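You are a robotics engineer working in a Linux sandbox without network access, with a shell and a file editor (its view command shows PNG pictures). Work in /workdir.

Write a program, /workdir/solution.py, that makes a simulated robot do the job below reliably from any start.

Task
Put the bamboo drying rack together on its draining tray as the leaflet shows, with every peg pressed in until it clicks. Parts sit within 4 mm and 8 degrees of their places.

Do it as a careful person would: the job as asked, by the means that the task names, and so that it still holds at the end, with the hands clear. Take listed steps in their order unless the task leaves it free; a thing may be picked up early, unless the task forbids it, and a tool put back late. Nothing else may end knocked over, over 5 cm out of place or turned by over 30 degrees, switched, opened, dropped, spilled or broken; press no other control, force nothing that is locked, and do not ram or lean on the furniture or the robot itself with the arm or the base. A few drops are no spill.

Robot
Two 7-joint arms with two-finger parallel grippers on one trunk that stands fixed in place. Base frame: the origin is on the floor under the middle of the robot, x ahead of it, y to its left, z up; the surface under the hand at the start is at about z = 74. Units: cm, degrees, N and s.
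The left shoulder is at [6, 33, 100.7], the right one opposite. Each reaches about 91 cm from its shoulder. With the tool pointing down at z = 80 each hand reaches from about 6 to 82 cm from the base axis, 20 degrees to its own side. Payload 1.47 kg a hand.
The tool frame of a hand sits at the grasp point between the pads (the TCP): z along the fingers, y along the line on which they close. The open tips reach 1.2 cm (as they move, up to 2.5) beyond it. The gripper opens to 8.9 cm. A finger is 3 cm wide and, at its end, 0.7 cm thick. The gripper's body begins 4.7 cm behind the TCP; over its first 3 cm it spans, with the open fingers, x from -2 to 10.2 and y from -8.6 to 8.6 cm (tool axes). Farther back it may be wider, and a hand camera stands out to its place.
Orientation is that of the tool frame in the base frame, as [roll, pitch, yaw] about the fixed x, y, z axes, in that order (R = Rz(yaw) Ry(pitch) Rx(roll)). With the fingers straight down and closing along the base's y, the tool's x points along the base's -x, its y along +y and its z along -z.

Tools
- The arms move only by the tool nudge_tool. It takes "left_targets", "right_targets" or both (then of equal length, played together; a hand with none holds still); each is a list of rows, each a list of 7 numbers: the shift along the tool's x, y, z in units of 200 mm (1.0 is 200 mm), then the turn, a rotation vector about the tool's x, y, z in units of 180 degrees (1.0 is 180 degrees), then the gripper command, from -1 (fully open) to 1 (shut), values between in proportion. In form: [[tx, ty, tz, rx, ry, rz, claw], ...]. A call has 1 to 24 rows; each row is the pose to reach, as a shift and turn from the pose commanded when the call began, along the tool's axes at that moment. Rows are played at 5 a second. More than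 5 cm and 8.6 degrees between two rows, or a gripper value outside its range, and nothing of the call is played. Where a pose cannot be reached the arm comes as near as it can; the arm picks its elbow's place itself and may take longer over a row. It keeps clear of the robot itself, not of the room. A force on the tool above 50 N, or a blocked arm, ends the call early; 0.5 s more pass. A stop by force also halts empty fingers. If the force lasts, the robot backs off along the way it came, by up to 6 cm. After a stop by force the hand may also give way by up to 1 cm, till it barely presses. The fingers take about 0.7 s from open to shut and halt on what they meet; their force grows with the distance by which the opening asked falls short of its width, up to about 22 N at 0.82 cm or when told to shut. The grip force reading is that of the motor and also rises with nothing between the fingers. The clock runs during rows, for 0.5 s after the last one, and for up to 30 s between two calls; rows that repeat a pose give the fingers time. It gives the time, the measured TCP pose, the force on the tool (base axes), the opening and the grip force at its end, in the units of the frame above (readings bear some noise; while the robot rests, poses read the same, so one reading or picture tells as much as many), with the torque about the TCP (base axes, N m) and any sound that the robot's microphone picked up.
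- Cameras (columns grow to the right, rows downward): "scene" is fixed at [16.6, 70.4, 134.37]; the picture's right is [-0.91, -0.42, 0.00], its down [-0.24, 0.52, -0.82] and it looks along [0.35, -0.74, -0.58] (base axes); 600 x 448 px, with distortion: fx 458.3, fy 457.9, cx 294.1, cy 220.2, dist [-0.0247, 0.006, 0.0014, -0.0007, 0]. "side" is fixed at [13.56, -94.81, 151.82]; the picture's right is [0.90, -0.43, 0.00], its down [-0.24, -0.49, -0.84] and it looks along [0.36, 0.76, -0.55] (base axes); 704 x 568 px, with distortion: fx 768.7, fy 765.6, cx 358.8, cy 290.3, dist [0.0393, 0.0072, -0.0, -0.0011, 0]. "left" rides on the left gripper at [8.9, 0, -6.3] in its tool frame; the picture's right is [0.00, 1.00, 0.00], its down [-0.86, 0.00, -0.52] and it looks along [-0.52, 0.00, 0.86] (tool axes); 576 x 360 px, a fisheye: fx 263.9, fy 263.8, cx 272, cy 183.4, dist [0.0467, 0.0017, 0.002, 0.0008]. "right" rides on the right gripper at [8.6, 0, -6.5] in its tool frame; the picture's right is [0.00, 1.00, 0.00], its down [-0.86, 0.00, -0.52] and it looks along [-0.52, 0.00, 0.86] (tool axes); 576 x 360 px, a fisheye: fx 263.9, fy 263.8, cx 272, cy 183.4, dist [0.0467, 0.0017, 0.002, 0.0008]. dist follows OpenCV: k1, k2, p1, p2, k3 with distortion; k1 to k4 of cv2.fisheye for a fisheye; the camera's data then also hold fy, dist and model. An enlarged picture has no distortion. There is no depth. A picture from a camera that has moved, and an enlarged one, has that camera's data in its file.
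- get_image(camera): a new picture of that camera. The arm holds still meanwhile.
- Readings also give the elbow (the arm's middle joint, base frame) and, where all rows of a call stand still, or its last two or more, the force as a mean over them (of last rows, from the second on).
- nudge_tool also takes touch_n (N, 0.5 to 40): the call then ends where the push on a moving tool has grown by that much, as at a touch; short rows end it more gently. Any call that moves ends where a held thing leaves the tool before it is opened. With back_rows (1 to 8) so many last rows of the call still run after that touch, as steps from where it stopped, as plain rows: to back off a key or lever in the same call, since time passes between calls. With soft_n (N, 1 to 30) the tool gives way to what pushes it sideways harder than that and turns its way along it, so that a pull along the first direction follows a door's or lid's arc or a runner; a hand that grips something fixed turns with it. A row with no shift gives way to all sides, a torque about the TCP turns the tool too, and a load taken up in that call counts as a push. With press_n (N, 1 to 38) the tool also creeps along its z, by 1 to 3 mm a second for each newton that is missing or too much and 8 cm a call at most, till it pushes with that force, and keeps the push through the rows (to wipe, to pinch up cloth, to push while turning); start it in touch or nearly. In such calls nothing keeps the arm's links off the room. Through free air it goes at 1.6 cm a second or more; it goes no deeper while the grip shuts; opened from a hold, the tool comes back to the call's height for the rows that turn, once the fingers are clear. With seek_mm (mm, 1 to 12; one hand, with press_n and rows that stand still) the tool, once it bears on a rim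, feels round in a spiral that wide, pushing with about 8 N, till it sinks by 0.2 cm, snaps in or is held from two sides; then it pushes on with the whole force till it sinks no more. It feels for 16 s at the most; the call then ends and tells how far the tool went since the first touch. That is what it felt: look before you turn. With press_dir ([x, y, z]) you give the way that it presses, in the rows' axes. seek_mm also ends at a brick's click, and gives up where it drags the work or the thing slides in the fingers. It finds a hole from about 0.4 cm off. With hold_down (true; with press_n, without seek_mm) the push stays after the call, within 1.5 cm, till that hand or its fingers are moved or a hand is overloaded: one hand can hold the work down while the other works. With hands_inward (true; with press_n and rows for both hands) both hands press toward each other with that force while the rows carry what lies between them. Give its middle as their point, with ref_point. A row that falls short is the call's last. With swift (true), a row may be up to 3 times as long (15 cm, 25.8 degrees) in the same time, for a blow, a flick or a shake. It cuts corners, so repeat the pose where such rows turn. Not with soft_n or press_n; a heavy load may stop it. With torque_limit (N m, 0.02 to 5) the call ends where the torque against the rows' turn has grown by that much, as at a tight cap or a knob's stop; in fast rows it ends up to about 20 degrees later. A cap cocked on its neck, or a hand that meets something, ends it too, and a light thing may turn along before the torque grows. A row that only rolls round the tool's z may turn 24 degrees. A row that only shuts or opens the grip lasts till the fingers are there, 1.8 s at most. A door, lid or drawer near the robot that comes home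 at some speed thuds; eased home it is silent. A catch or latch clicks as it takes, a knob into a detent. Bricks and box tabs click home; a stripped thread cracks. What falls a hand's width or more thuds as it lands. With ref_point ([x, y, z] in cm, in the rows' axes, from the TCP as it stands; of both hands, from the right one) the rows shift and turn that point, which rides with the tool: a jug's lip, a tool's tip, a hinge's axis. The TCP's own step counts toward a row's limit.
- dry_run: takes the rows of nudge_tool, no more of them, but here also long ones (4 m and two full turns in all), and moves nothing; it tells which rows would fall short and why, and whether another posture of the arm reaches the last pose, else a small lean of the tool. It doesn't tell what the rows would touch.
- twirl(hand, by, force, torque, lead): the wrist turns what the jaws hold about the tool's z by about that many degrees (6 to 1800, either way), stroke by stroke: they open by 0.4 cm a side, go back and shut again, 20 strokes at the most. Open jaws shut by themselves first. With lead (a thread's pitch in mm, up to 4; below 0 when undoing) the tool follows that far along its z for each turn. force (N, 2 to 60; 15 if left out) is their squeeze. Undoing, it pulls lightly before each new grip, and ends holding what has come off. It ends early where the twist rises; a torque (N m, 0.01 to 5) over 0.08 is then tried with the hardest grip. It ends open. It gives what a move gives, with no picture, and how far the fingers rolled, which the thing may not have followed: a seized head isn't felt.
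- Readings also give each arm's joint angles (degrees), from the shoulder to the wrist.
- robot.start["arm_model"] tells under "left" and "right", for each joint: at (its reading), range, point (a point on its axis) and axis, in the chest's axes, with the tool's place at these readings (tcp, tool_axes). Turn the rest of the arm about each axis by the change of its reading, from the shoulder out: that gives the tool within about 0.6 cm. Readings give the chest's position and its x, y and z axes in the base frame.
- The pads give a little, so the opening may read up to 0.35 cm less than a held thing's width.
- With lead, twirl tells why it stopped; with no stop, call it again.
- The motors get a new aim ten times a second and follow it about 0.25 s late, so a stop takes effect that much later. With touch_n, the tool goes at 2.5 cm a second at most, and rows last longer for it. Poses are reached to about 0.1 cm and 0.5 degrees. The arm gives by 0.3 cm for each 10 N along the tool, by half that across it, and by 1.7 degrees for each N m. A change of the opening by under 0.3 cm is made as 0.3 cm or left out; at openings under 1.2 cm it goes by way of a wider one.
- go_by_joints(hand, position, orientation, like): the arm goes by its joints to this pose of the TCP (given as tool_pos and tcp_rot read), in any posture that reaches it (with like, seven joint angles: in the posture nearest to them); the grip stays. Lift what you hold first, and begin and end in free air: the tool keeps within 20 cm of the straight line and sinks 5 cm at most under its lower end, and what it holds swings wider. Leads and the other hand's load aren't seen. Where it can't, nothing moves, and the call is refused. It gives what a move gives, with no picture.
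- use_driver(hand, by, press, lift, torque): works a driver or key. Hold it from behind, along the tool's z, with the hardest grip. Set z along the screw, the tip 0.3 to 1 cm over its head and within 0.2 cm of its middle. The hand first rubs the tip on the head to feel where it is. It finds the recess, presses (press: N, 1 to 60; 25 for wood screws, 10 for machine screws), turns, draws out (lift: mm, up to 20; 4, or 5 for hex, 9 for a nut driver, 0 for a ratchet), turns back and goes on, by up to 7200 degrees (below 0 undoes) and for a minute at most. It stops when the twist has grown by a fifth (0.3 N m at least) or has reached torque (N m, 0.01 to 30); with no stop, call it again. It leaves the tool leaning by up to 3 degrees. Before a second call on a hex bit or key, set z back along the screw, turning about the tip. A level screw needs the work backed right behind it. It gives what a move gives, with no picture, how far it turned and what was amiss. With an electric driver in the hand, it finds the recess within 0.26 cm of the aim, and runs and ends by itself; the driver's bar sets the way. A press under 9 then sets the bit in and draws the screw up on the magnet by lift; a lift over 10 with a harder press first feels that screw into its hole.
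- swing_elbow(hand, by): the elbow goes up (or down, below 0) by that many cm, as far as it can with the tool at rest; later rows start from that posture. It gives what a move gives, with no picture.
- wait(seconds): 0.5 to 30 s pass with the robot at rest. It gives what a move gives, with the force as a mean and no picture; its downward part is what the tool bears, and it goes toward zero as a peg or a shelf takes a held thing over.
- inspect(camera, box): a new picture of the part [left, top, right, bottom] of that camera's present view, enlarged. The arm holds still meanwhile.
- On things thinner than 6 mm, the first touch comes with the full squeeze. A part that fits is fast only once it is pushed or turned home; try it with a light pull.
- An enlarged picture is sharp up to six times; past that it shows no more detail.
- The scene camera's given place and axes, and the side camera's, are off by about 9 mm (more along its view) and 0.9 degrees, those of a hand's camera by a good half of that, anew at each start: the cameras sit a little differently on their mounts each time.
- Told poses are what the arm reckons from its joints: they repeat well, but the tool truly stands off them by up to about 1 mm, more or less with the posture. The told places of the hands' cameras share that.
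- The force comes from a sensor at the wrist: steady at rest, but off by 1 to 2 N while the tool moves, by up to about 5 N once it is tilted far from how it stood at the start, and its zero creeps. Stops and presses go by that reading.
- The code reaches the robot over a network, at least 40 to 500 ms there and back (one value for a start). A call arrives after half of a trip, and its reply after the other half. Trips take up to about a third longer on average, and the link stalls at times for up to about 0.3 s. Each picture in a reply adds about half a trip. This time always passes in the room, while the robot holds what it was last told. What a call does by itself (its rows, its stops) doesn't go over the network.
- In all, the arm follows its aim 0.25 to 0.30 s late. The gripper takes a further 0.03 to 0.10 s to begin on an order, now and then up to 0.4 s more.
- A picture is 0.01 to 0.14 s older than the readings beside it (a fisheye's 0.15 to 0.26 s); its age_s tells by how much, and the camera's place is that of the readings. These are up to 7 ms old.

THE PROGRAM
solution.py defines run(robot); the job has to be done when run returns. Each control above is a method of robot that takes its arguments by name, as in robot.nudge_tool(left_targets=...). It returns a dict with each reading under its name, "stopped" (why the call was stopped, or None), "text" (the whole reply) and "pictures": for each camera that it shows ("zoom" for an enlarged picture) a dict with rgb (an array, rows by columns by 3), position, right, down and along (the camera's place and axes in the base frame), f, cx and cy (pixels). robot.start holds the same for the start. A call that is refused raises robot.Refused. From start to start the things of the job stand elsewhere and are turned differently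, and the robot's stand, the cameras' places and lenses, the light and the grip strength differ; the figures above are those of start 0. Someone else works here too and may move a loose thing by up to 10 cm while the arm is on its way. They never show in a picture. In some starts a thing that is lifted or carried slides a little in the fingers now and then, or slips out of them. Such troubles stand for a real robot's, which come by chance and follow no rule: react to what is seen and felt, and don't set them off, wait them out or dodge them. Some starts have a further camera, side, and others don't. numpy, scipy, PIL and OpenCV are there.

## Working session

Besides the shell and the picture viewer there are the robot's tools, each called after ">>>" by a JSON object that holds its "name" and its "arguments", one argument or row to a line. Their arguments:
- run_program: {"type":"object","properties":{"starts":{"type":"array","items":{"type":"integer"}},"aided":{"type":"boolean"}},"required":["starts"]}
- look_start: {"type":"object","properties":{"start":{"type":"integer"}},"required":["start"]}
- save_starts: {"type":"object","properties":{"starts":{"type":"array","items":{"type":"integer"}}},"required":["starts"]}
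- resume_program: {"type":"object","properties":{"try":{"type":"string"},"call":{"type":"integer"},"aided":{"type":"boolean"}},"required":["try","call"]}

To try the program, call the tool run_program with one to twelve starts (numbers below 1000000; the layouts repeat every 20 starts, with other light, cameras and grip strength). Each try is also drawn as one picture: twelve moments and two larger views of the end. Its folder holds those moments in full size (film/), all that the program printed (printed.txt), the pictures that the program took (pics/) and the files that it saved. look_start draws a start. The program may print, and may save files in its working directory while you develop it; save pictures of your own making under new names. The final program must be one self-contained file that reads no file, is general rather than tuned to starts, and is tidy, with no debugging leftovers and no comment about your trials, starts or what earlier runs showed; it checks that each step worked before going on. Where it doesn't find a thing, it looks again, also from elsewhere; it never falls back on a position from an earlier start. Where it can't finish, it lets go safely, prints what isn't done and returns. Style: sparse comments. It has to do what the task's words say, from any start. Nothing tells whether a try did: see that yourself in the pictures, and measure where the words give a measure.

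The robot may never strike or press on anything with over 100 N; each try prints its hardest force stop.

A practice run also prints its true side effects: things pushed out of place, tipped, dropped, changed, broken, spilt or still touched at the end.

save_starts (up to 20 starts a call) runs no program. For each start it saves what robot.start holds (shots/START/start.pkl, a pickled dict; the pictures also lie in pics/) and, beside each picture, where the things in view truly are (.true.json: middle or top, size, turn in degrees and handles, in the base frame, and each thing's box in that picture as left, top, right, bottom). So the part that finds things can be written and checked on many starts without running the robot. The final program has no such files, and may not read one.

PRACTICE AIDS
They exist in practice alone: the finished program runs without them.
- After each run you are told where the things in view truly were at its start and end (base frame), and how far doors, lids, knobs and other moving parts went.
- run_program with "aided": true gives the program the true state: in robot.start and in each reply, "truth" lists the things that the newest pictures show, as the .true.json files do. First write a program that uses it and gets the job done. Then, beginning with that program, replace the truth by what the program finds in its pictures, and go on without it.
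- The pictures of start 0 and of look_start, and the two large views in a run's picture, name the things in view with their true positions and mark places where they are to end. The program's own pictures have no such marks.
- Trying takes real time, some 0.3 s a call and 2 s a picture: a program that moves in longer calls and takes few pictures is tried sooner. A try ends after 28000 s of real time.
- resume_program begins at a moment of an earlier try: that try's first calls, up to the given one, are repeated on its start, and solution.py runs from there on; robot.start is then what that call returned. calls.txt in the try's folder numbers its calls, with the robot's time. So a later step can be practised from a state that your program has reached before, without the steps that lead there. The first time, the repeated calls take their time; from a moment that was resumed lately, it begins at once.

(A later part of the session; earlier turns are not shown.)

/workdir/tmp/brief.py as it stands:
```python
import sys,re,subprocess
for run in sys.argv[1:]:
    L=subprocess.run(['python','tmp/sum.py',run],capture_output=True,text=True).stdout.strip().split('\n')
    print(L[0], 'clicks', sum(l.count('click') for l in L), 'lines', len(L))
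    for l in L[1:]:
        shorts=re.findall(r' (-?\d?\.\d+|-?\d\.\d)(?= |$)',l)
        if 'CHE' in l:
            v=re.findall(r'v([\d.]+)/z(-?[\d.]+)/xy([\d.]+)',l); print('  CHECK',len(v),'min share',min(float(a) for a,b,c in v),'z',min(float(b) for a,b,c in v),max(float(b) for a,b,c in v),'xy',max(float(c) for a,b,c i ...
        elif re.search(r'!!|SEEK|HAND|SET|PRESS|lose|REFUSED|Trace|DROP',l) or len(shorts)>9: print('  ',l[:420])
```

>>> {"name": "run_program", "arguments": {
  "starts": [316,319,300,301,302,303,304,305]
}}

```text
start 316: the program ran to its end; ended at 1062 s after 516 calls; force stops 0; side effects: none; picture: runs/021_start316/film.png
truly, at the start (base frame, cm): notched rail middle [34.1, 3.9, 75.6], turned 90.0 degrees; notched rail middle [41.1, 7.4, 75.6], turned -83.0 degrees; drilled slat middle [34.5, 33.7, 75.0], turned -166.0 degrees; drilled slat middle [41.7, 31.4, 75.0], turned -2.0 degrees; drilled slat middle [47.1, 32.7, 75.0], turned 9.0 degrees; drilled slat middle [55.3, 32.0, 75.0], turned -1.0 degrees; cup shelf middle [67.0, 36.0, 74.8], turned 99.0 degrees; chopstick cup middle [62.1, -15.1, 79.0], turned 93.0 degrees; bamboo peg middle [35.8, -14.4, 79.1], turned -108.0 degrees; bamboo peg middle [34.4, -18.7, 79.1], turned -108.0 degrees; bamboo peg middle [40.0, -15.8, 79.1], turned -108.0 degrees; bamboo peg middle [38.6, -20.1, 79.1], turned -108.0 degrees; bamboo peg middle [44.2, -17.1, 79.1], turned -108.0 degrees; bamboo peg middle [42.8, -21.4, 79.1], turned -108.0 degrees; bamboo peg middle [48.3, -18.5, 79.1], turned -108.0 degrees; bamboo peg middle [47.0, -22.8, 79.1], turned -108.0 degrees
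truly, at the end (base frame, cm): notched rail middle [61.2, 6.2, 76.0], turned -90.0 degrees; notched rail middle [49.2, 6.2, 76.0], turned -90.0 degrees; drilled slat middle [55.3, 16.8, 77.2], turned -90.0 degrees; drilled slat middle [55.3, 3.5, 77.2], turned -90.0 degrees; drilled slat middle [55.2, 12.3, 77.2], turned 90.0 degrees; drilled slat middle [55.2, 7.9, 77.2], turned 90.0 degrees; cup shelf middle [55.2, -2.7, 77.0], turned 90.0 degrees; chopstick cup middle [55.3, -2.7, 79.4], turned 111.0 degrees; bamboo peg middle [52.3, 3.5, 81.5], turned 4.0 degrees; bamboo peg middle [58.3, 3.5, 81.5], turned -103.0 degrees; bamboo peg middle [58.2, 7.9, 81.5], turned -91.0 degrees; bamboo peg middle [52.1, 7.9, 81.5], turned -78.0 degrees; bamboo peg middle [58.3, 16.8, 81.5], turned 18.0 degrees; bamboo peg middle [52.3, 16.8, 81.5], turned 28.0 degrees; bamboo peg middle [58.2, 12.3, 81.5], turned 5.0 degrees; bamboo peg middle [52.2, 12.3, 81.5], turned -66.0 degrees
The rack is assembled.
real 1525s 4 troubles

start 319: the program ran to its end; ended at 1076 s after 420 calls; force stops 0; side effects: none; picture: runs/021_start319/film.png
truly, at the start (base frame, cm): notched rail middle [35.0, -2.6, 75.6], turned 81.0 degrees; notched rail middle [42.3, -4.9, 75.6], turned -89.0 degrees; drilled slat middle [35.8, 21.7, 75.0], turned -166.0 degrees; drilled slat middle [42.3, 21.1, 75.0], turned -2.0 degrees; drilled slat middle [47.8, 21.6, 75.0], turned -1.0 degrees; drilled slat middle [56.9, 22.0, 75.0], turned 168.0 degrees; cup shelf middle [70.8, 27.6, 74.8], turned -99.0 degrees; chopstick cup middle [36.6, -36.0, 79.0], turned 145.0 degrees; bamboo peg middle [38.0, -25.0, 79.1], turned -84.0 degrees; bamboo peg middle [38.5, -29.5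, 79.1], turned -84.0 degrees; bamboo peg middle [42.4, -24.5, 79.1], turned -84.0 degrees; bamboo peg middle [42.9, -29.0, 79.1], turned -84.0 degrees; bamboo peg middle [46.8, -24.1, 79.1], turned -84.0 degrees; bamboo peg middle [47.3, -28.5, 79.1], turned -84.0 degrees; bamboo peg middle [51.2, -23.6, 79.1], turned -84.0 degrees; bamboo peg middle [51.6, -28.1, 79.1], turned -84.0 degrees
truly, at the end (base frame, cm): notched rail middle [49.2, -3.6, 76.0], turned -90.0 degrees; notched rail middle [61.2, -3.6, 76.0], turned -90.0 degrees; drilled slat middle [55.2, 7.0, 77.2], turned -90.0 degrees; drilled slat middle [55.2, -1.8, 77.2], turned 90.0 degrees; drilled slat middle [55.2, 2.6, 77.2], turned 90.0 degrees; drilled slat middle [55.2, -6.1, 77.2], turned -90.0 degrees; cup shelf middle [55.1, -12.4, 77.0], turned -90.0 degrees; chopstick cup middle [55.2, -12.4, 79.4], turned 175.0 degrees; bamboo peg middle [58.2, -1.8, 81.5], turned -66.0 degrees; bamboo peg middle [52.2, -6.2, 81.5], turned -54.0 degrees; bamboo peg middle [52.1, 2.6, 81.5], turned -65.0 degrees; bamboo peg middle [58.2, -6.1, 81.5], turned -66.0 degrees; bamboo peg middle [58.1, 2.6, 81.6], turned -66.0 degrees; bamboo peg middle [52.2, -1.8, 81.5], turned -53.0 degrees; bamboo peg middle [58.2, 7.0, 81.5], turned 66.0 degrees; bamboo peg middle [52.1, 7.0, 81.5], turned -42.0 degrees
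The rack is assembled.
real 1483s 6 troubles

start 300: the program ran to its end; ended at 981 s after 385 calls; force stops 0; side effects: none; picture: runs/021_start300/film.png
truly, at the start (base frame, cm): notched rail middle [38.6, -1.6, 75.6], turned -85.0 degrees; notched rail middle [45.3, 3.5, 75.6], turned -81.0 degrees; drilled slat middle [40.7, 29.5, 75.0], turned -1.0 degrees; drilled slat middle [46.4, 28.0, 75.0], turned -3.0 degrees; drilled slat middle [52.5, 25.6, 75.0], turned 4.0 degrees; drilled slat middle [57.8, 26.6, 75.0], turned 2.0 degrees; cup shelf middle [69.3, 24.1, 74.8], turned -84.0 degrees; chopstick cup middle [76.6, -10.1, 79.0], turned -35.0 degrees; bamboo peg middle [49.9, -25.7, 79.1], turned -81.0 degrees; bamboo peg middle [50.6, -30.2, 79.1], turned -81.0 degrees; bamboo peg middle [54.3, -25.0, 79.1], turned -81.0 degrees; bamboo peg middle [55.0, -29.5, 79.1], turned -81.0 degrees; bamboo peg middle [58.6, -24.3, 79.1], turned -81.0 degrees; bamboo peg middle [59.3, -28.7, 79.1], turned -81.0 degrees; bamboo peg middle [62.9, -23.6, 79.1], turned -81.0 degrees; bamboo peg middle [63.7, -28.0, 79.1], turned -81.0 degrees
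truly, at the end (base frame, cm): notched rail middle [54.2, 1.5, 76.0], turned -90.0 degrees; notched rail middle [66.2, 1.4, 76.0], turned -90.0 degrees; drilled slat middle [60.3, 7.7, 77.2], turned 90.0 degrees; drilled slat middle [60.2, -1.1, 77.2], turned 90.0 degrees; drilled slat middle [60.3, 12.0, 77.2], turned 90.0 degrees; drilled slat middle [60.3, 3.3, 77.2], turned 90.0 degrees; cup shelf middle [60.2, -7.3, 77.0], turned -90.0 degrees; chopstick cup middle [60.2, -7.3, 79.4], turned -59.0 degrees; bamboo peg middle [63.3, 12.0, 81.5], turned -27.0 degrees; bamboo peg middle [57.3, 12.0, 81.5], turned 80.0 degrees; bamboo peg middle [63.3, 3.3, 81.5], turned -63.0 degrees; bamboo peg middle [57.3, 3.3, 81.5], turned -50.0 degrees; bamboo peg middle [63.3, 7.7, 81.5], turned -3.0 degrees; bamboo peg middle [57.3, 7.7, 81.5], turned 72.0 degrees; bamboo peg middle [63.1, -1.1, 81.5], turned -26.0 degrees; bamboo peg middle [57.1, -1.1, 81.5], turned -49.0 degrees
The rack is assembled.
real 1350s 2 troubles

start 301: the program ran to its end; ended at 889 s after 367 calls; force stops 0; side effects: none; picture: runs/021_start301/film.png
truly, at the start (base frame, cm): notched rail middle [35.1, -1.4, 75.6], turned -90.0 degrees; notched rail middle [41.0, -0.1, 75.6], turned -83.0 degrees; drilled slat middle [37.0, 26.7, 75.0], turned 1.0 degrees; drilled slat middle [41.6, 23.3, 75.0], turned 1.0 degrees; drilled slat middle [45.4, 31.1, 75.0], turned -3.0 degrees; drilled slat middle [52.3, 26.8, 75.0], turned -6.0 degrees; cup shelf middle [64.6, 27.4, 74.8], turned 42.0 degrees; chopstick cup middle [68.7, -4.5, 79.0], turned -94.0 degrees; bamboo peg middle [50.1, -17.0, 79.1], turned -120.0 degrees; bamboo peg middle [47.8, -20.9,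 79.1], turned -120.0 degrees; bamboo peg middle [53.9, -19.3, 79.1], turned -120.0 degrees; bamboo peg middle [51.6, -23.1, 79.1], turned -120.0 degrees; bamboo peg middle [57.7, -21.5, 79.1], turned -120.0 degrees; bamboo peg middle [55.4, -25.4, 79.1], turned -120.0 degrees; bamboo peg middle [61.5, -23.7, 79.1], turned -120.0 degrees; bamboo peg middle [59.2, -27.6, 79.1], turned -120.0 degrees
truly, at the end (base frame, cm): notched rail middle [49.2, 1.4, 76.0], turned -90.0 degrees; notched rail middle [61.2, 1.4, 76.0], turned -90.0 degrees; drilled slat middle [55.2, 12.0, 77.2], turned 90.0 degrees; drilled slat middle [55.1, -1.2, 77.2], turned 90.0 degrees; drilled slat middle [55.3, 3.2, 77.2], turned 90.0 degrees; drilled slat middle [55.3, 7.6, 77.2], turned 90.0 degrees; cup shelf middle [55.2, -7.4, 77.0], turned 90.0 degrees; chopstick cup middle [55.3, -7.3, 79.4], turned -107.0 degrees; bamboo peg middle [52.3, 7.6, 81.5], turned -91.0 degrees; bamboo peg middle [58.2, 3.2, 81.5], turned -105.0 degrees; bamboo peg middle [58.2, 12.0, 81.5], turned 5.0 degrees; bamboo peg middle [58.3, 7.6, 81.5], turned 30.0 degrees; bamboo peg middle [58.1, -1.2, 81.5], turned -103.0 degrees; bamboo peg middle [52.2, 12.0, 81.5], turned -66.0 degrees; bamboo peg middle [52.2, 3.2, 81.5], turned -90.0 degrees; bamboo peg middle [52.1, -1.2, 81.6], turned -90.0 degrees
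The rack is assembled.
real 1306s 5 troubles

start 302: the program ran to its end; ended at 4935 s after 1269 calls; force stops 0; side effects: none; picture: runs/021_start302/film.png
truly, at the start (base frame, cm): notched rail middle [39.2, 6.4, 75.6], turned -81.0 degrees; notched rail middle [45.2, 4.1, 75.6], turned -90.0 degrees; drilled slat middle [39.7, 32.3, 75.0], turned 165.0 degrees; drilled slat middle [47.3, 35.1, 75.0], turned -6.0 degrees; drilled slat middle [52.7, 30.5, 75.0], turned 172.0 degrees; drilled slat middle [57.4, 32.1, 75.0], turned 0.0 degrees; cup shelf middle [69.6, 32.4, 74.8], turned 127.0 degrees; chopstick cup middle [64.8, -19.0, 79.0], turned -107.0 degrees; bamboo peg middle [40.0, -18.2, 79.1], turned -76.0 degrees; bamboo peg middle [41.1, -22.6, 79.1], turned -76.0 degrees; bamboo peg middle [44.3, -17.2, 79.1], turned -76.0 degrees; bamboo peg middle [45.4, -21.5, 79.1], turned -76.0 degrees; bamboo peg middle [48.6, -16.1, 79.1], turned -76.0 degrees; bamboo peg middle [49.6, -20.5, 79.1], turned -76.0 degrees; bamboo peg middle [52.9, -15.1, 79.1], turned -76.0 degrees; bamboo peg middle [53.9, -19.5, 79.1], turned -76.0 degrees
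truly, at the end (base frame, cm): notched rail middle [66.0, 6.5, 76.0], turned -90.0 degrees; notched rail middle [54.0, 6.5, 76.0], turned -90.0 degrees; drilled slat middle [60.0, 3.9, 77.2], turned -90.0 degrees; drilled slat middle [59.9, 17.1, 77.2], turned -90.0 degrees; drilled slat middle [59.9, 12.7, 77.2], turned 90.0 degrees; drilled slat middle [60.0, 8.3, 77.2], turned 90.0 degrees; cup shelf middle [60.1, -2.3, 77.0], turned 90.0 degrees; chopstick cup middle [60.2, -2.2, 79.4], turned -89.0 degrees; bamboo peg middle [63.0, 8.3, 81.5], turned 3.0 degrees; bamboo peg middle [56.9, 17.1, 81.6], turned 13.0 degrees; bamboo peg middle [59.4, 14.8, 75.1], turned 104.0 degrees; bamboo peg middle [56.9, 12.6, 81.5], turned 61.0 degrees; bamboo peg middle [55.8, -1.3, 78.4], turned -61.0 degrees; bamboo peg middle [56.9, 8.3, 81.5], turned -59.0 degrees; bamboo peg middle [62.9, 17.2, 81.6], turned -35.0 degrees; bamboo peg middle [62.9, 12.7, 81.5], turned -46.0 degrees
Not done: far peg of slat 4, near peg of slat 4
real 6073s 18 troubles

start 303: the program ran to its end; ended at 3790 s after 894 calls; force stops 0; side effects: none; picture: runs/021_start303/film.png
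truly, at the start (base frame, cm): notched rail middle [39.0, 2.2, 75.6], turned -96.0 degrees; notched rail middle [45.4, -1.6, 75.6], turned -82.0 degrees; drilled slat middle [39.2, 30.8, 75.0], turned 0.0 degrees; drilled slat middle [44.5, 28.3, 75.0], turned 13.0 degrees; drilled slat middle [50.2, 27.7, 75.0], turned 2.0 degrees; drilled slat middle [61.7, 28.6, 75.0], turned -16.0 degrees; cup shelf middle [70.9, 26.4, 74.8], turned -3.0 degrees; chopstick cup middle [71.3, -25.3, 79.0], turned 33.0 degrees; bamboo peg middle [47.3, -19.6, 79.1], turned -93.0 degrees; bamboo peg middle [47.1, -24.1, 79.1], turned -93.0 degrees; bamboo peg middle [51.7, -19.9, 79.1], turned -93.0 degrees; bamboo peg middle [51.5, -24.3, 79.1], turned -93.0 degrees; bamboo peg middle [56.1, -20.1, 79.1], turned -93.0 degrees; bamboo peg middle [55.9, -24.6, 79.1], turned -93.0 degrees; bamboo peg middle [60.5, -20.3, 79.1], turned -93.0 degrees; bamboo peg middle [60.3, -24.8, 79.1], turned -93.0 degrees
truly, at the end (base frame, cm): notched rail middle [66.2, 1.4, 76.0], turned -90.0 degrees; notched rail middle [54.2, 1.4, 76.0], turned -90.0 degrees; drilled slat middle [60.3, -1.2, 77.2], turned 90.0 degrees; drilled slat middle [60.3, 12.0, 77.2], turned 90.0 degrees; drilled slat middle [60.3, 3.2, 77.2], turned 90.0 degrees; drilled slat middle [60.3, 7.6, 77.2], turned -90.0 degrees; cup shelf middle [69.8, 13.4, 76.8], turned 24.0 degrees; chopstick cup middle [71.3, -25.3, 79.0], turned 33.0 degrees; bamboo peg middle [63.3, 7.6, 81.5], turned -26.0 degrees; bamboo peg middle [63.3, 3.2, 81.5], turned -74.0 degrees; bamboo peg middle [57.3, 3.2, 81.5], turned -75.0 degrees; bamboo peg middle [63.3, -1.3, 81.6], turned -38.0 degrees; bamboo peg middle [63.3, 11.9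, 81.5], turned -51.0 degrees; bamboo peg middle [57.3, 12.0, 81.5], turned 44.0 degrees; bamboo peg middle [57.3, 7.6, 81.5], turned -74.0 degrees; bamboo peg middle [57.3, -1.2, 81.5], turned 69.0 degrees
Not done: cup shelf, cup
real 5090s 11 troubles

start 304: the program ran to its end; ended at 3744 s after 872 calls; force stops 0; side effects: dr slat0 on the floor; picture: runs/021_start304/film.png
truly, at the start (base frame, cm): notched rail middle [50.9, 6.2, 75.6], turned -84.0 degrees; notched rail middle [56.3, 8.4, 75.6], turned -86.0 degrees; drilled slat middle [50.3, 33.7, 75.0], turned 7.0 degrees; drilled slat middle [56.9, 35.3, 75.0], turned -10.0 degrees; drilled slat middle [62.9, 32.3, 75.0], turned -2.0 degrees; drilled slat middle [70.5, 31.3, 75.0], turned 6.0 degrees; cup shelf middle [78.7, 32.0, 74.8], turned 166.0 degrees; chopstick cup middle [81.3, -14.4, 79.0], turned -127.0 degrees; bamboo peg middle [57.2, -15.5, 79.1], turned -90.0 degrees; bamboo peg middle [57.2, -20.0, 79.1], turned -90.0 degrees; bamboo peg middle [61.6, -15.5, 79.1], turned -90.0 degrees; bamboo peg middle [61.6, -20.0, 79.1], turned -90.0 degrees; bamboo peg middle [66.0, -15.5, 79.1], turned -90.0 degrees; bamboo peg middle [66.0, -20.0, 79.1], turned -90.0 degrees; bamboo peg middle [70.4, -15.5, 79.1], turned -90.0 degrees; bamboo peg middle [70.4, -20.0, 79.1], turned -90.0 degrees
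truly, at the end (base frame, cm): notched rail middle [76.2, 6.3, 76.0], turned -90.0 degrees; notched rail middle [64.2, 6.3, 76.0], turned -90.0 degrees; drilled slat middle [9.1, 112.0, 0.9], turned -20.0 degrees; drilled slat middle [70.2, 16.9, 77.2], turned -90.0 degrees; drilled slat middle [70.1, 8.1, 77.2], turned -90.0 degrees; drilled slat middle [70.2, 12.5, 77.2], turned 90.0 degrees; cup shelf middle [70.2, -2.5, 77.0], turned 90.0 degrees; chopstick cup middle [70.3, -2.4, 79.4], turned -158.0 degrees; bamboo peg middle [73.2, 16.9, 81.5], turned -85.0 degrees; bamboo peg middle [67.2, 17.0, 81.5], turned -12.0 degrees; bamboo peg middle [73.2, 12.5, 81.5], turned -19.0 degrees; bamboo peg middle [61.0, -19.2, 79.2], turned -102.0 degrees; bamboo peg middle [67.2, 12.5, 81.5], turned -12.0 degrees; bamboo peg middle [67.1, 8.1, 81.5], turned -35.0 degrees; bamboo peg middle [73.1, 8.1, 81.5], turned -23.0 degrees; bamboo peg middle [69.9, -20.3, 79.1], turned -90.0 degrees
Not done: slat 4, far peg of slat 4, near peg of slat 4
real 4795s 15 troubles

start 305: the program ran to its end; ended at 1145 s after 476 calls; force stops 0; side effects: none; picture: runs/021_start305/film.png
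truly, at the start (base frame, cm): notched rail middle [39.2, 8.3, 75.6], turned -96.0 degrees; notched rail middle [46.0, 7.1, 75.6], turned -95.0 degrees; drilled slat middle [38.9, 32.9, 75.0], turned -10.0 degrees; drilled slat middle [45.8, 35.5, 75.0], turned -1.0 degrees; drilled slat middle [50.9, 34.7, 75.0], turned 8.0 degrees; drilled slat middle [57.5, 34.2, 75.0], turned 11.0 degrees; cup shelf middle [65.0, 32.0, 74.8], turned -2.0 degrees; chopstick cup middle [75.6, -22.5, 79.0], turned 148.0 degrees; bamboo peg middle [40.9, -16.8, 79.1], turned -83.0 degrees; bamboo peg middle [41.4, -21.3, 79.1], turned -83.0 degrees; bamboo peg middle [45.2, -16.3, 79.1], turned -83.0 degrees; bamboo peg middle [45.7, -20.8, 79.1], turned -83.0 degrees; bamboo peg middle [49.6, -15.8, 79.1], turned -83.0 degrees; bamboo peg middle [50.1, -20.3, 79.1], turned -83.0 degrees; bamboo peg middle [54.0, -15.3, 79.1], turned -83.0 degrees; bamboo peg middle [54.5, -19.8, 79.1], turned -83.0 degrees
truly, at the end (base frame, cm): notched rail middle [54.1, 6.4, 76.0], turned -90.0 degrees; notched rail middle [66.1, 6.4, 76.0], turned -90.0 degrees; drilled slat middle [60.1, 12.6, 77.2], turned -90.0 degrees; drilled slat middle [60.0, 3.8, 77.2], turned -90.0 degrees; drilled slat middle [60.1, 8.2, 77.2], turned 90.0 degrees; drilled slat middle [60.1, 17.0, 77.2], turned 90.0 degrees; cup shelf middle [60.1, -2.4, 77.0], turned -90.0 degrees; chopstick cup middle [60.1, -2.3, 79.4], turned 118.0 degrees; bamboo peg middle [63.0, 3.8, 81.5], turned -66.0 degrees; bamboo peg middle [57.1, 8.2, 81.5], turned -41.0 degrees; bamboo peg middle [57.2, 12.6, 81.5], turned 43.0 degrees; bamboo peg middle [63.1, 8.2, 81.5], turned -5.0 degrees; bamboo peg middle [58.3, 1.3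, 76.5], turned 153.0 degrees; bamboo peg middle [63.1, 12.6, 81.5], turned -100.0 degrees; bamboo peg middle [63.1, 17.0, 81.6], turned -19.0 degrees; bamboo peg middle [57.1, 17.0, 81.5], turned 6.0 degrees
Not done: near peg of slat 4
real 1730s 10 troubles
```

```bash
cd /workdir; python tmp/brief.py $(cd runs; ls -d 021*) | sed -E 's/(SEEK:[a-z]+ ){3,}/SEEKS /g; s/ E\[[^]]*\] -?[0-9.]+//g' | awk '{k=$0; gsub(/#[0-9]+/,"",k); if (k!=last) print; last=k}' | cut -c1-300
```

```text
##### 021_start300 clicks 8 lines 20
   #79 sla3 L h1.00 DROP[50.8 19.7 80.6] lose:slat@L25 !!#88 part slipped out
   #89 sla3 SEEK:slat SEEK:slat found:slat[50.92 19.51 77.16 -9.52 19.83 127.23] 0.88 L h.96 h.37~.75(0.06,-0.46,-6.51) h.71~.86(-0.03,-0.15,1.6) .33 .27 .26 v0.94/z0.02/xy0.07
   #329 cup R h.74~.74 DROP[69.4 -9.1 84.8] lose:cup@L72 !!#338 part slipped out
   #338 cup SEEK:cup found:cup[76.6 -9.08 76.2 127.03 -0.55 127.03] 0.99 Rface1 h.77~.85 HANDOVER h.95 L h.64~.56 h.72~.70 h.74~.75 -.02 v1.0/z-0.03/xy0.09
  CHECK 16 min share 0.71 z -0.07 0.05 xy 0.1 []
##### 021_start301 clicks 8 lines 22
   #64 sla2 L h.95 DROP[53.4 19.3 80.6] lose:slat@L21 !!#73 part slipped out
   #74 sla2 SEEK:slat found:slat[53.51 18.78 77.16 -10.19 21.14 131.2] 0.84 L h.96 h.90~.77 .38 -.03 v0.86/z0.10/xy0.12
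   #98 sla3 L h.99 DROP[45.7 17.0 80.5] !!#107 arm did not get there SET lose:slat@L31 !!#108 part slipped out
   #109 sla3 SEEK:slat found:slat[41.28 23.84 75.0 0.0 0.0 92.62] 0.92 L h.95 h.87~.76 .02 v0.89/z0.14/xy0.12
   #144 cupshe L h.95 DROP[64.5 27.2 80.4] lose:shelf@L45 !!#153 part slipped out
   #154 cupshe SEEK:shelf found:shelf[64.65 27.21 74.8 0.0 0.0 131.68] 0.9 L h.94 h.92 -.01 v0.84/z0.01/xy0.02
   #325 cup R h.59~.61 DROP[55.3 -7.5 84.7] lose:cup@L79 !!#334 part slipped out
   #334 cup SEEK:cup found:cup[55.52 -7.49 79.44 -0.33 -0.42 -76.32] 1.0 L h.85~.85 h.78~.81 .04 v0.94/z-0.00/xy0.08
  CHECK 16 min share 0.73 z -0.06 0.04 xy 0.22 []
##### 021_start302 clicks 7 lines 34
   #40 nrai R h.77~.77 DROP[54.0 6.5 84.1] lose:rail@L13 !!#50 part slipped out
   #51 nrai SEEK:rail SEEK:rail found:rail[54.64 6.38 76.27 -49.98 50.15 -79.33] 0.87 Lface1 h.94 HANDOVER h.82~.83 R h.70~.79 h.74~.76 -.02 v0.89/z-0.03/xy0.03
   #95 sla1 L h1.00 lose:slat@L30 !!#102 part slipped out
   #103 sla1 SEEK:slat found:slat[37.12 33.2 74.9 -75.07 -59.37 59.37] 0.87 L h.98 h.90 .03 v0.92/z0.10/xy0.05
   #151 sla4 Lface1 h.90 HANDOVER h.65~.64 R h.87~.90 h.94 .09 v0.91/z0.17/xy0.04
   #223 npegsla1 R h.87 h.25 .97 no(0.04) .96 1.01 .97 .96 .94 no(0.06) .93 no(0.03) .93 no(0.05) .87 no(0.07) .83 no(0.12) -.01 -.06 -.06 .63 no(1.31) no(0.49) no(1.34) PRESS lose:peg@L63 !!#305 peg did not click
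   #305 npegsla1 SEEK:peg found:peg[57.35 15.45 78.21 55.01 -133.64 18.51] 0.8 R h.53 h.27 1.02 no(0.05) 1.01 1.02 1.01 1.04 .87 click(0.78)
   #365 npegsla2 R h.88 DROP[52.1 -3.8 84.4] lose:peg@L75 !!#374 part slipped out
   #375 npegsla2 SEEK:peg lose:peg@L77 SEEK:peg found:peg[59.34 14.78 75.13 -118.52 -14.21 -121.36] 0.84 SEEKS R h.83 h.19 .97 no(0.04) .75 click(0.73)
   #500 fpegsla4 lose:peg@L112 !!#500part for it can be reached
   #500 fpegsla4 SEEK:peg found:peg[59.34 14.83 75.2 -124.37 -14.87 -115.99] 0.95 SEEKS lose:peg@L140 !!#566part for it can be reached
   #566 fpegsla4 SEEK:peg found:peg[59.33 14.84 75.12 -115.85 -13.8 -123.78] 0.91 SEEKS lose:peg@L168 !!#631part for it can be reached
   #631 fpegsla4 SEEK:peg found:peg[59.38 14.82 75.2 -124.17 -15.27 -115.76] 0.93 SEEKS lose:peg@L196 !!#696part for it can be reached
   #696 fpegsla4 SEEK:peg found:peg[59.37 14.83 75.23 -124.08 -14.65 -116.45] 0.93 found:peg[60.52 13.96 81.27 11.4 -120.17 6.5] 0.76 lose:peg@L200 lose:peg@L200 !!#706part for it can be reached
   #706 fpegsla4 SEEK:peg found:peg[59.33 14.84 75.12 -119.98 -14.26 -120.18] 0.96 SEEKS lose:peg@L228 !!#770part for it can be reached
   #770 fpegsla4 SEEK:peg found:peg[59.37 14.85 75.23 -124.9 -14.96 -115.45] 0.94 SEEKS lose:peg@L256 !!#836part for it can be reached
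   #836 npegsla4 SEEK:peg found:peg[59.41 14.86 75.25 -124.67 -15.03 -115.57] 0.94 found:peg[60.84 14.17 81.92 14.41 -125.12 7.38] 0.71 lose:peg@L260 lose:peg@L260 !!#846part for it can be reached
   #846 npegsla4 SEEK:peg found:peg[59.32 14.84 75.12 -119.27 -14.29 -120.7] 0.95 SEEKS lose:peg@L288 !!#910part for it can be reached
   #910 npegsla4 SEEK:peg found:peg[59.36 14.84 75.22 -124.19 -14.8 -116.21] 0.94 SEEKS lose:peg@L316 !!#975part for it can be reached
   #975 npegsla4 SEEK:peg found:peg[59.33 14.83 75.16 -116.0 -13.75 -123.71] 0.92 SEEKS lose:peg@L344 !!#1040part for it can be reached
   #1040 npegsla4 SEEK:peg found:peg[59.36 14.83 75.2 -124.87 -15.02 -115.42] 0.94 SEEKS lose:peg@L372 !!#1105part for it can be reached
   #1105 npegsla4 SEEK:peg found:peg[59.33 14.84 75.18 -116.49 -13.79 -123.31] 0.88 found:peg[61.06 14.08 81.59 11.52 -120.71 6.5] 0.68 lose:peg@L376 lose:peg@L376 !!#1115part for it can be reached
   #1115 npegsla4 SEEK:peg found:peg[59.31 14.83 75.13 -119.74 -14.22 -120.41] 0.89 SEEKS lose:peg@L404 !!#1179part for it can be reached
   #1179 cup SEEK:peg found:peg[59.34 14.84 75.17 -124.63 -15.49 -115.16] 0.92 SEEKS R h.73~.75 h.76~.78 -.02 v0.97/z-0.03/xy0.10
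  CHECK 14 min share 0.77 z -0.07 0.08 xy 0.14 []
##### 021_start303 clicks 8 lines 27
   #20 frai R h.70~.78 DROP[44.2 2.0 84.1] lose:rail@L9 !!#31 part slipped out
   #32 frai SEEK:rail found:rail[36.17 3.32 74.7 -66.31 73.72 -73.72] 0.85 R h.71~.75 lose:rail@L15 !!#47 part slipped out
   #48 frai SEEK:rail found:rail[43.48 -2.13 74.7 73.04 -63.08 -63.08] 0.95 Rface1 h.79~.82 HANDOVER h.93 L h.72~.71 h.86~.84 -.01 v0.96/z-0.10/xy0.06
   #82 nrai Rface3 h.89~.90 HANDOVER h.89~.92 L h.80~.76 DROP[48.3 0.4 85.1] lose:rail@L31 !!#103 part slipped out
   #104 nrai SEEK:rail found:rail[44.96 2.5 75.66 27.46 -118.53 -116.65] 0.94 Lface3 h.87~.87 HANDOVER h.88~.92 R h.83~.83 h.82~.85 .87 .53 .0 v0.93/z0.05/xy0.06
   #201 cupshe L h1.00 DROP[66.2 10.2 80.4] lose:shelf@L60 !!#210 part slipped out
   #211 cupshe SEEKS !!#275part for it can be reached
   #610 fpegsla1 SEEKS R h.58 h.10 1.23 no(0.03) 1.03 click(0.74)
   #758 fpegsla3 R h.41 DROP[61.6 -13.2 84.4] lose:peg@L270 !!#767 part slipped out
   #768 fpegsla3 SEEK:peg found:peg[61.71 -17.34 76.12 -83.59 -88.03 -54.76] 0.96 R h.53 h.38 .82 click(0.78)
   #827 npegsla4 Rface1 h.59 HANDOVER h.82 L h.56 h.04 .87 no(0.02) .86 .87 .87 .88 .89 .87 .87 .86 .87 .87 .85 .69 click(0.75)
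  CHECK 14 min share 0.74 z -0.03 0.09 xy 0.11 []
##### 021_start304 clicks 6 lines 28
   #34 nrai L h.80~.83 DROP[60.0 7.3 84.1] lose:rail@L13 !!#43 part slipped out
   #44 nrai SEEK:rail found:rail[48.53 6.9 74.7 71.6 -65.54 -65.54] 0.97 Rface3 h.92 HANDOVER h.92 L h.75~.83 h.77~.81 -.06 v0.93/z-0.14/xy0.07
   #107 sla3 L h.99 DROP[50.0 33.7 82.1] lose:slat@L34 !!#116 part slipped out
   #117 sla3 SEEKS L h.98 h1.00 -.03 v0.99/z0.01/xy0.02
   #197 sla4 !!#197part for it can be reached
   #198 sla4 SEEKS !!#264part for it can be reached
   #606 cupshe SEEKS L h.99 DROP[78.5 32.0 81.8] lose:shelf@L264 !!#682 part slipped out
   #683 cupshe SEEK:shelf found:shelf[78.56 31.71 74.8 0.0 0.0 81.61] 0.98 L h1.00 h.91 -.02 v1.0/z0.05/xy0.04
   #722 npegsla1 L h.79 DROP[63.8 -1.7 84.4] !!#731 arm did not get there SET !!#732 arm did not get there SET !!#733 arm did not get there
   #736 npegsla1 L !!#738 part is not where it was
   #738 npegsla1 R !!#741 part is not where it was
   #741 npegsla1 R lose:peg@L280 lose:peg@L280 h.74 h.40 .97 no(0.03) .77 click(0.75)
   #764 fpegsla2 SEEK:peg found:peg[61.43 -19.08 79.3 -13.21 -12.66 -91.75] 0.97 found:peg[61.46 -14.6 79.28 -12.51 -12.49 -89.44] 0.98 L h.80 h.37 .87 click(0.75)
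  CHECK 13 min share 0.79 z -0.0 0.15 xy 0.14 []
##### 021_start305 clicks 8 lines 27
   #35 nrai L h.83~.83 DROP[51.8 6.6 84.1] lose:rail@L13 !!#44 part slipped out
   #45 nrai SEEK:rail found:rail[52.81 6.21 76.63 2.11 2.26 -92.32] 0.91 L h.88~.84 h.85~.83 -.01 v0.92/z-0.09/xy0.01
   #119 cupshe L h.93 DROP[64.9 29.3 80.4] lose:shelf@L39 !!#128 part slipped out
   #129 cupshe SEEK:shelf found:shelf[64.56 29.63 74.8 0.0 0.0 80.2] 0.97 L h.96 h.85~.69 .41 .4 .41 .23 v0.97/z0.06/xy0.07
   #210 fpegsla2 R h.63 DROP[54.9 -5.0 84.4] !!#219 arm did not get there SET
   #310 npegsla4 R h.48 DROP[52.2 -9.3 84.5] lose:peg@L73 !!#319 part slipped out
   #319 npegsla4 SEEK:peg found:peg[52.28 -9.25 79.15 0.0 0.0 -0.0] 0.65 R h.50 h.00 1.86 no(0.08) 1.79 no(0.12) 1.72 no(0.09) 1.64 no(0.06) 1.62 no(0.08) 1.56 no(0.91) no(1.98) no(1.62) PRESS lose:peg@L80 !!#398 peg did not click
   #398 npegsla4 SEEK:peg found:peg[58.25 1.31 76.69 146.88 -12.89 93.54] 0.95 lose:peg@L84 !!#407part for it can be reached
   #407 npegsla4 SEEK:peg found:peg[58.26 1.33 76.7 146.75 -13.09 93.55] 0.97 lose:peg@L88 !!#416part for it can be reached
   #416 npegsla4 SEEK:peg found:peg[59.07 1.17 76.32 -5.77 -66.53 -8.77] 0.84 lose:peg@L92 !!#425part for it can be reached
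   #425 npegsla4 SEEK:peg found:peg[58.26 1.32 76.72 147.29 -13.43 92.54] 0.98 lose:peg@L96 !!#434part for it can be reached
   #434 npegsla4 SEEK:peg found:peg[58.2 1.31 76.65 145.08 -12.56 96.21] 0.97 lose:peg@L100 !!#443part for it can be reached
   #443 cup SEEK:peg found:peg[58.38 1.32 76.67 150.28 -14.74 87.23] 0.91 R h.50~.52 h.48~.59 .01 v0.99/z0.01/xy0.09
  CHECK 15 min share 0.8 z -0.08 0.13 xy 0.15 []
##### 021_start316 clicks 8 lines 22
   #20 frai L h.86~.85 DROP[51.2 6.7 84.1] lose:rail@L9 !!#29 part slipped out
   #30 frai SEEK:rail found:rail[53.23 6.57 75.08 -68.94 69.86 -69.98] 0.97 L h.82~.83 h.76~.82 .51 -.06 v0.96/z-0.04/xy0.04
   #55 nrai Rface1 h.98 HANDOVER h.46~.46 L h.83~.86 h.82~.83 -.08 v0.93/z-0.08/xy0.05
   #111 sla3 L h.98 DROP[55.4 28.0 80.6] lose:slat@L34 !!#120 part slipped out
   #121 sla3 SEEK:slat found:slat[54.84 27.49 75.77 -3.4 5.41 107.69] 0.97 L h.98 h.89~.91 .04 v0.97/z0.10/xy0.02
   #143 sla4 L h.98 DROP[49.2 16.2 80.5] !!#152 arm did not get there SET lose:slat@L45
   #159 sla4 SEEK:slat found:slat[35.05 33.84 75.0 0.0 0.0 104.17] 0.99 L h.99 h.96 .8 -.02 v0.97/z0.12/xy0.02
   #215 npegsla1 R h.73 h.06 .99 no(0.01) 1.02 1.0 .98 .98 .99 1.0 1.0 .98 .82 click(0.79)
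   #321 fpegsla4 R h.78 DROP[41.6 -9.9 84.5] lose:peg@L77 !!#330 part slipped out
   #331 fpegsla4 SEEK:peg found:peg[40.56 -12.87 76.06 44.03 -57.11 65.85] 0.93 R h.80 h.41 .78 click(0.72)
   #356 npegsla4 Rface1 h.67 HANDOVER h.57 L h.81 h.04 .83 no(0.02) .85 .84 .84 .84 .84 .86 .86 .85 .85 .85 .84 .85 .86 .85 .84 .84 .83 .83 .83 .85 .84 .84 .83 .8 no(0.03) .85 .82 .83 .85 .84 .85 .83 .83 .81 .81 .83 .83 .82 .82 .83 .84 .81 .84 h.04 .83 no(0.03) .8 .81 .76 click(0.88)
  CHECK 16 min share 0.72 z -0.04 0.04 xy 0.11 []
##### 021_start319 clicks 8 lines 24
   #20 frai R h.77~.77 DROP[42.4 -5.0 84.1] lose:rail@L9 !!#31 part slipped out
   #32 frai SEEK:rail found:rail[42.17 -5.05 75.6 0.0 0.0 -88.52] 0.96 R h.80~.76 h.84~.82 .75 -.03 v0.97/z-0.17/xy0.06
   #56 nrai R h.83~.85 lose:rail@L19 !!#63 part slipped out
   #64 nrai SEEK:rail found:rail[50.3 -3.15 75.8 -72.85 63.05 -58.16] 0.98 Lface1 h.96 HANDOVER lose:rail@L25 !!#80 part slipped out
   #81 nrai SEEK:rail found:rail[50.17 -3.16 75.75 -73.01 62.74 -58.11] 0.96 Lface1 h.97 HANDOVER h.92 R h.83~.82 h.80~.80 .1 v0.93/z-0.19/xy0.12
   #129 sla2 L h.99 DROP[43.3 19.5 80.6] lose:slat@L42 !!#138 part slipped out
   #139 sla2 SEEK:slat found:slat[43.36 19.48 75.0 0.0 0.0 95.5] 0.99 L h.99 h.93 -.01 v1.0/z0.04/xy0.06
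   #174 sla4 L h1.00 DROP[56.3 15.4 80.6] lose:slat@L56 !!#183 part slipped out
   #184 sla4 SEEK:slat found:slat[55.0 14.99 77.13 -71.13 -75.39 94.46] 0.94 Lface1 h.84~.84 HANDOVER h.88~.88 R h.79~.94(0.12,-0.17,-0.58) h.94 .1 v0.99/z0.09/xy0.04
   #217 cupshe L h.97 DROP[70.6 27.3 84.3] lose:shelf@L69 !!#228 part slipped out
   #229 cupshe SEEK:shelf found:shelf[70.72 27.3 74.8 0.0 0.0 172.52] 1.0 L h.97 h.80~.80 .02 v1.0/z0.02/xy0.05
  CHECK 16 min share 0.75 z -0.05 0.13 xy 0.11 []
```

```bash
cd /workdir && cat tmp/show.sh; tmp/show.sh 021_start302 228 305 'observe' | sed -E 's/J\[.*\]//; s/ g[0-9]+//' | cut -c1-170 | head -120
```

```text
#!/bin/bash
# show.sh run from to : log lines between call numbers, without joint angles
python3 - "$@" <<'PY'
import sys,re
run,a,b=sys.argv[1],int(sys.argv[2]),int(sys.argv[3]); skip=sys.argv[4] if len(sys.argv)>4 else None
n=0
for l in open(f'/workdir/runs/{run}/log.txt'):
    m=re.match(r'\s+#(\d+)',l)
    if m: n=int(m.group(1))
    if a<=n<=b:
        if skip and re.search(skip,l): continue
        l=re.sub(r' J\[[^\]]*\]','',l.rstrip()).replace("stopped in row","STOP row").replace(": the force on the tool changed by as much as was asked; the commanded pose is now the measured one","").replace(', ',' ').replace('observe','ob')
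        print(l[:200])
PY
  #228 look 62 miss [0.09 -0.04 -0.01]
   held peg at [44.26 -17.34 79.16] d[0.04 0.08 0.0 0.02 -0.05 0.0] s0.87
  #229 t649 r 19r  p[56.7 16.95 87.91] F[0.6 0.5 -1.7] w1.28
  #230 look 63 miss [0.01 0.06 -0.0]
   held peg at [56.87 16.99 84.44] d[-0.02 -0.02 -0.0 0.01 0.02 0.0] s0.25
  #231 t651 r 2r  p[56.8 16.91 86.68] F[0.6 0.4 -1.1] w1.28
  #232 t653 r 11r {'touch_n': 3.5} p[56.8 16.92 85.89] F[0.8 0.7 -0.9] w1.28 STOP row 6 (right hand): the force on the tool changed by as much as was asked; the commanded
   short 0.97 [0.0 0.0] [-0.02 -0.02]
  #233 t655 r 2r  p[56.86 17.01 85.9] F[-0.1 -0.8 4.4] w1.28
  #234 t656 r 2r  p[56.89 17.05 85.89] F[1.1 -0.6 8.1] w1.28
  #235 t657 r 2r  p[56.98 17.07 85.85] F[0.2 0.6 11.8] w1.28
   pressed False 0.04 [-0.4 0.2 12.9] [0.18 0.13]
  #236 t658 r 2r  p[56.96 17.15 85.88] F[0.9 0.9 -0.6] w1.28
   ended [0.26 0.05] [0.56 0.17] 42.27
  #237 t660 r 3r  p[56.92 17.01 86.34] F[0.8 0.3 -1.4] w1.28
  #238 t661 r 9r {'touch_n': 3.5} p[56.92 17.06 85.88] F[0.6 0.8 -0.6] w1.28 STOP row 4 (right hand): the force on the tool changed by as much as was asked; the commanded
   short 0.96 [0.18 0.0] [0.16 0.01]
  #239 t663 r 3r  p[56.67 16.77 86.36] F[0.6 0.4 -1.2] w1.28
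  #240 t664 r 9r {'touch_n': 3.5} p[56.68 16.81 85.93] F[0.5 0.4 -0.5] w1.28 STOP row 4 (right hand): the force on the tool changed by as much as was asked; the commanded
   short 1.01 [-0.18 0.0] [-0.18 -0.02]
  #241 t666 r 3r  p[56.96 16.94 86.4] F[0.6 0.4 -1.4] w1.28
  #242 t667 r 9r {'touch_n': 3.5} p[56.97 16.91 85.89] F[0.5 0.6 -0.6] w1.28 STOP row 4 (right hand): the force on the tool changed by as much as was asked; the commanded
   short 0.97 [0.09 -0.16] [0.1 -0.14]
  #243 t669 r 3r  p[56.8 17.04 86.38] F[0.4 0.5 -1.3] w1.28
  #244 t670 r 9r {'touch_n': 3.5} p[56.78 17.11 85.88] F[0.8 0.9 -0.2] w1.28 STOP row 4 (right hand): the force on the tool changed by as much as was asked; the commanded
   short 0.96 [0.09 0.16] [0.09 0.14]
  #245 t672 r 4r  p[57.12 17.13 86.46] F[0.5 0.6 -1.2] w1.28
  #246 t674 r 10r {'touch_n': 3.5} p[57.08 17.21 85.86] F[0.4 0.7 -0.9] w1.28 STOP row 5 (right hand): the force on the tool changed by as much as was asked; the commande
   short 0.94 [0.36 0.0] [0.38 0.01]
  #247 t675 r 2r  p[57.06 17.2 85.85] F[0.3 0.6 3.3] w1.28
  #248 t676 r 2r  p[57.15 17.31 85.82] F[0.7 -0.3 8.1] w1.28
  #249 t678 r 2r  p[57.24 17.39 85.8] F[1.3 0.0 11.8] w1.28
   pressed False 0.06 [0.7 -0.4 12.9] [0.17 0.2]
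  #250 t679 r 2r  p[57.15 17.33 85.81] F[0.6 0.8 -0.4] w1.28
   ended [0.52 0.05] [0.27 0.3] 42.27
  #251 t681 r 5r  p[56.86 16.75 86.35] F[0.4 0.6 -1.1] w1.28
  #252 t682 r 9r {'touch_n': 3.5} p[56.87 16.81 85.85] F[0.8 0.8 -0.9] w1.28 STOP row 4 (right hand): the force on the tool changed by as much as was asked; the commanded
   short 0.93 [-0.09 -0.16] [-0.04 -0.15]
  #253 t684 r 2r  p[56.9 16.83 85.84] F[-0.5 -0.8 3.4] w1.28
  #254 t685 r 2r  p[56.96 16.9 85.84] F[0.5 -0.5 7.8] w1.28
  #255 t686 r 2r  p[56.98 16.91 85.82] F[0.5 0.1 11.8] w1.28
   pressed False 0.03 [-0.1 -0.3 12.9] [0.14 0.14]
  #256 t687 r 2r  p[56.99 16.91 85.84] F[0.8 0.9 -0.7] w1.28
   ended [0.12 -0.15] [0.48 0.24] 42.27
  #257 t689 r 4r  p[56.62 17.0 86.34] F[0.6 0.5 -1.3] w1.28
  #258 t691 r 9r {'touch_n': 3.5} p[56.67 17.0 85.85] F[0.6 0.5 -0.6] w1.28 STOP row 5 (right hand): the force on the tool changed by as much as was asked; the commanded 
   short 0.93 [-0.09 0.16] [-0.06 0.13]
  #259 t692 r 2r  p[56.65 17.0 85.85] F[0.3 -0.1 3.3] w1.28
  #260 t693 r 2r  p[56.73 17.08 85.82] F[0.1 -0.6 8.3] w1.28
  #261 t695 r 2r  p[56.76 17.1 85.8] F[0.7 0.2 11.7] w1.28
   pressed False 0.05 [0.1 -0.2 12.8] [0.13 0.1]
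  #262 t696 r 2r  p[56.68 17.04 85.83] F[1.3 0.4 -0.6] w1.28
   ended [-0.03 0.15] [0.52 -0.47] 42.27
  #263 t698 r 4r  p[57.13 17.02 86.32] F[0.6 0.7 -1.6] w1.28
  #264 t699 r 9r {'touch_n': 3.5} p[57.13 17.06 85.79] F[0.5 0.6 -0.8] w1.28 STOP row 5 (right hand): the force on the tool changed by as much as was asked; the commanded
   short 0.87 [0.27 -0.16] [0.32 -0.14]
  #265 t700 r 2r  p[57.15 17.09 85.78] F[-0.3 -0.5 3.4] w1.28
  #266 t702 r 2r  p[57.19 17.11 85.75] F[0.6 0.7 8.6] w1.28
  #267 t703 r 2r  p[57.28 17.18 85.72] F[1.2 0.4 11.9] w1.28
   pressed False 0.07 [0.6 0.0 13.0] [0.17 0.17]
  #268 t704 r 2r  p[57.27 17.18 85.74] F[0.5 0.9 -0.2] w1.28
   ended [0.5 -0.14] [0.26 0.44] 42.27
  #269 t706 r 4r  p[56.94 17.27 86.37] F[0.7 0.8 -1.0] w1.28
  #270 t708 r 9r {'touch_n': 3.5} p[56.93 17.21 85.75] F[0.4 0.5 -0.7] w1.28 STOP row 5 (right hand): the force on the tool changed by as much as was asked; the commanded
   short 0.83 [0.27 0.16] [0.27 0.11]
  #271 t709 r 2r  p[56.96 17.24 85.73] F[0.0 -0.2 3.6] w1.28
  #272 t710 r 2r  p[56.98 17.29 85.7] F[1.0 0.6 7.8] w1.28
  #273 t711 r 2r  p[57.14 17.43 85.63] F[1.7 1.2 10.6] w1.28
   pressed False 0.12 [1.1 0.8 11.7] [0.24 0.19]
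  #274 t713 r 2r  p[57.15 17.44 85.65] F[0.6 0.6 -0.7] w1.28
   ended [0.59 0.13] [0.13 0.15] 42.27
  #275 t714 r 5r  p[56.64 16.67 86.35] F[0.6 0.7 -1.1] w1.28
  #276 t717 r 9r {'touch_n': 3.5} p[56.7 16.73 84.91] F[0.6 0.8 -0.6] w1.28 STOP row 9 (right hand): the force on the tool changed by as much as was asked; the commanded 
   short -0.01 [-0.27 -0.16] [-0.22 -0.09]
  #277 t719 r 5r  p[56.55 16.87 86.33] F[0.8 0.4 -1.5] w1.28
  #278 t722 r 9r {'touch_n': 3.5} p[56.49 16.79 84.86] F[0.6 0.1 -0.6] w1.28 STOP row 9 (right hand): the force on the tool changed by as much as was asked; the commanded
   short -0.06 [-0.27 0.16] [-0.33 0.1]
  #279 t724 r 6r  p[56.53 16.7 86.41] F[0.6 0.6 -1.1] w1.28
  #280 t726 r 9r {'touch_n': 3.5} p[56.6 16.74 84.86] F[0.8 0.8 -0.9] w1.28 STOP row 9 (right hand): the force on the tool changed by as much as was asked; the commanded 
   short -0.06 [-0.36 0.0] [-0.29 -0.02]
  #281 t728 r 7r  p[57.24 17.13 86.35] F[1.0 0.8 -1.2] w1.28
  #282 t730 r 9r {'touch_n': 3.5} p[57.24 17.12 85.55] F[0.6 0.4 -1.0] w1.28 STOP row 6 (right hand): the force on the tool changed by as much as was asked; the commanded
   short 0.63 [0.45 -0.16] [0.44 -0.16]
  #283 t732 r 2r  p[57.29 17.16 85.54] F[0.9 0.3 3.5] w1.28
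  #284 t733 r 2r  p[57.4 17.23 85.45] F[1.4 0.1 6.3] w1.28
  #285 t734 r 2r  p[57.61 17.28 85.29] F[3.1 1.6 8.5] w1.28
  #286 t735 r 2r  p[57.48 17.23 84.52] F[2.3 -0.1 7.5] w1.28
  #287 t736 r 2r  p[57.61 17.32 84.41] F[2.8 1.1 10.0] w1.28
  #288 t738 r 2r  p[57.71 17.46 84.24] F[5.0 1.4 12.1] w1.28
   pressed False 1.31 [4.4 1.0 13.2] [0.47 0.33]
  #289 t739 r 2r  p[57.67 17.48 84.25] F[1.4 0.2 -0.6] w1.28
  #290 t740 r 2r  p[57.03 17.23 84.04] F[0.7 0.6 -1.4] w1.28
  #291 t742 r 2r  p[57.19 17.18 83.76] F[1.1 -1.8 1.2] w1.28
   pressed False 0.49 [0.5 -2.2 2.3] [0.39 0.24]
  #292 t743 r 2r  p[57.18 17.16 83.76] F[1.4 0.0 -0.6] w1.28
  #293 t744 r 2r  p[57.2 17.05 83.49] F[2.8 -1.3 1.4] w1.28
  #294 t745 r 2r  p[57.18 16.86 83.03] F[3.8 -1.7 2.4] w1.28
  #295 t746 r 2r  p[57.17 16.71 82.75] F[3.6 -1.9 3.4] w1.28
  #296 t748 r 2r  p[57.2 16.56 82.42] F[2.9 -3.8 5.7] w1.28
   pressed False 1.34 [2.3 -4.2 6.8] [0.4 -0.38]
  #297 t749 r 2r  p[57.19 16.54 82.4] F[2.0 0.0 -0.3] w1.28
   ended [0.01 -0.56] [0.77 -1.24] 42.27
  #298 t750 r 2r  p[57.19 16.54 82.4] F[1.1 1.0 -1.5] w2.87
  #299 t752 r 4r  p[56.64 16.06 86.38] F[0.7 0.8 -1.6] w2.87
  #300 t754 r 4r  p[56.05 15.58 90.28] F[0.9 0.7 -1.4] w8.87
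 PRESS TOP
  #301 t756 r 2r  p[56.05 15.58 90.28] F[0.7 0.7 -1.4] w0.0
  #302 t758 r 3r  p[56.59 16.61 91.39] F[0.9 0.7 -1.2] w0.0
  #303 t762 r 17r {'touch_n': 3.5} p[56.57 16.65 87.45] F[1.0 1.1 -1.5] w0.0
  #304 t763 r 2r  p[56.58 16.61 89.99] F[0.7 0.9 -1.3] w0.0
  #305 t765 r 5r  p[56.17 16.24 92.89] F[0.8 0.8 -1.3] w8.87
   lose peg [56.88 16.92 81.85]
TROUBLE in press_top: the peg did not click
== near peg of slat 1
 SEEK peg [56.9 16.9 81.9]
```

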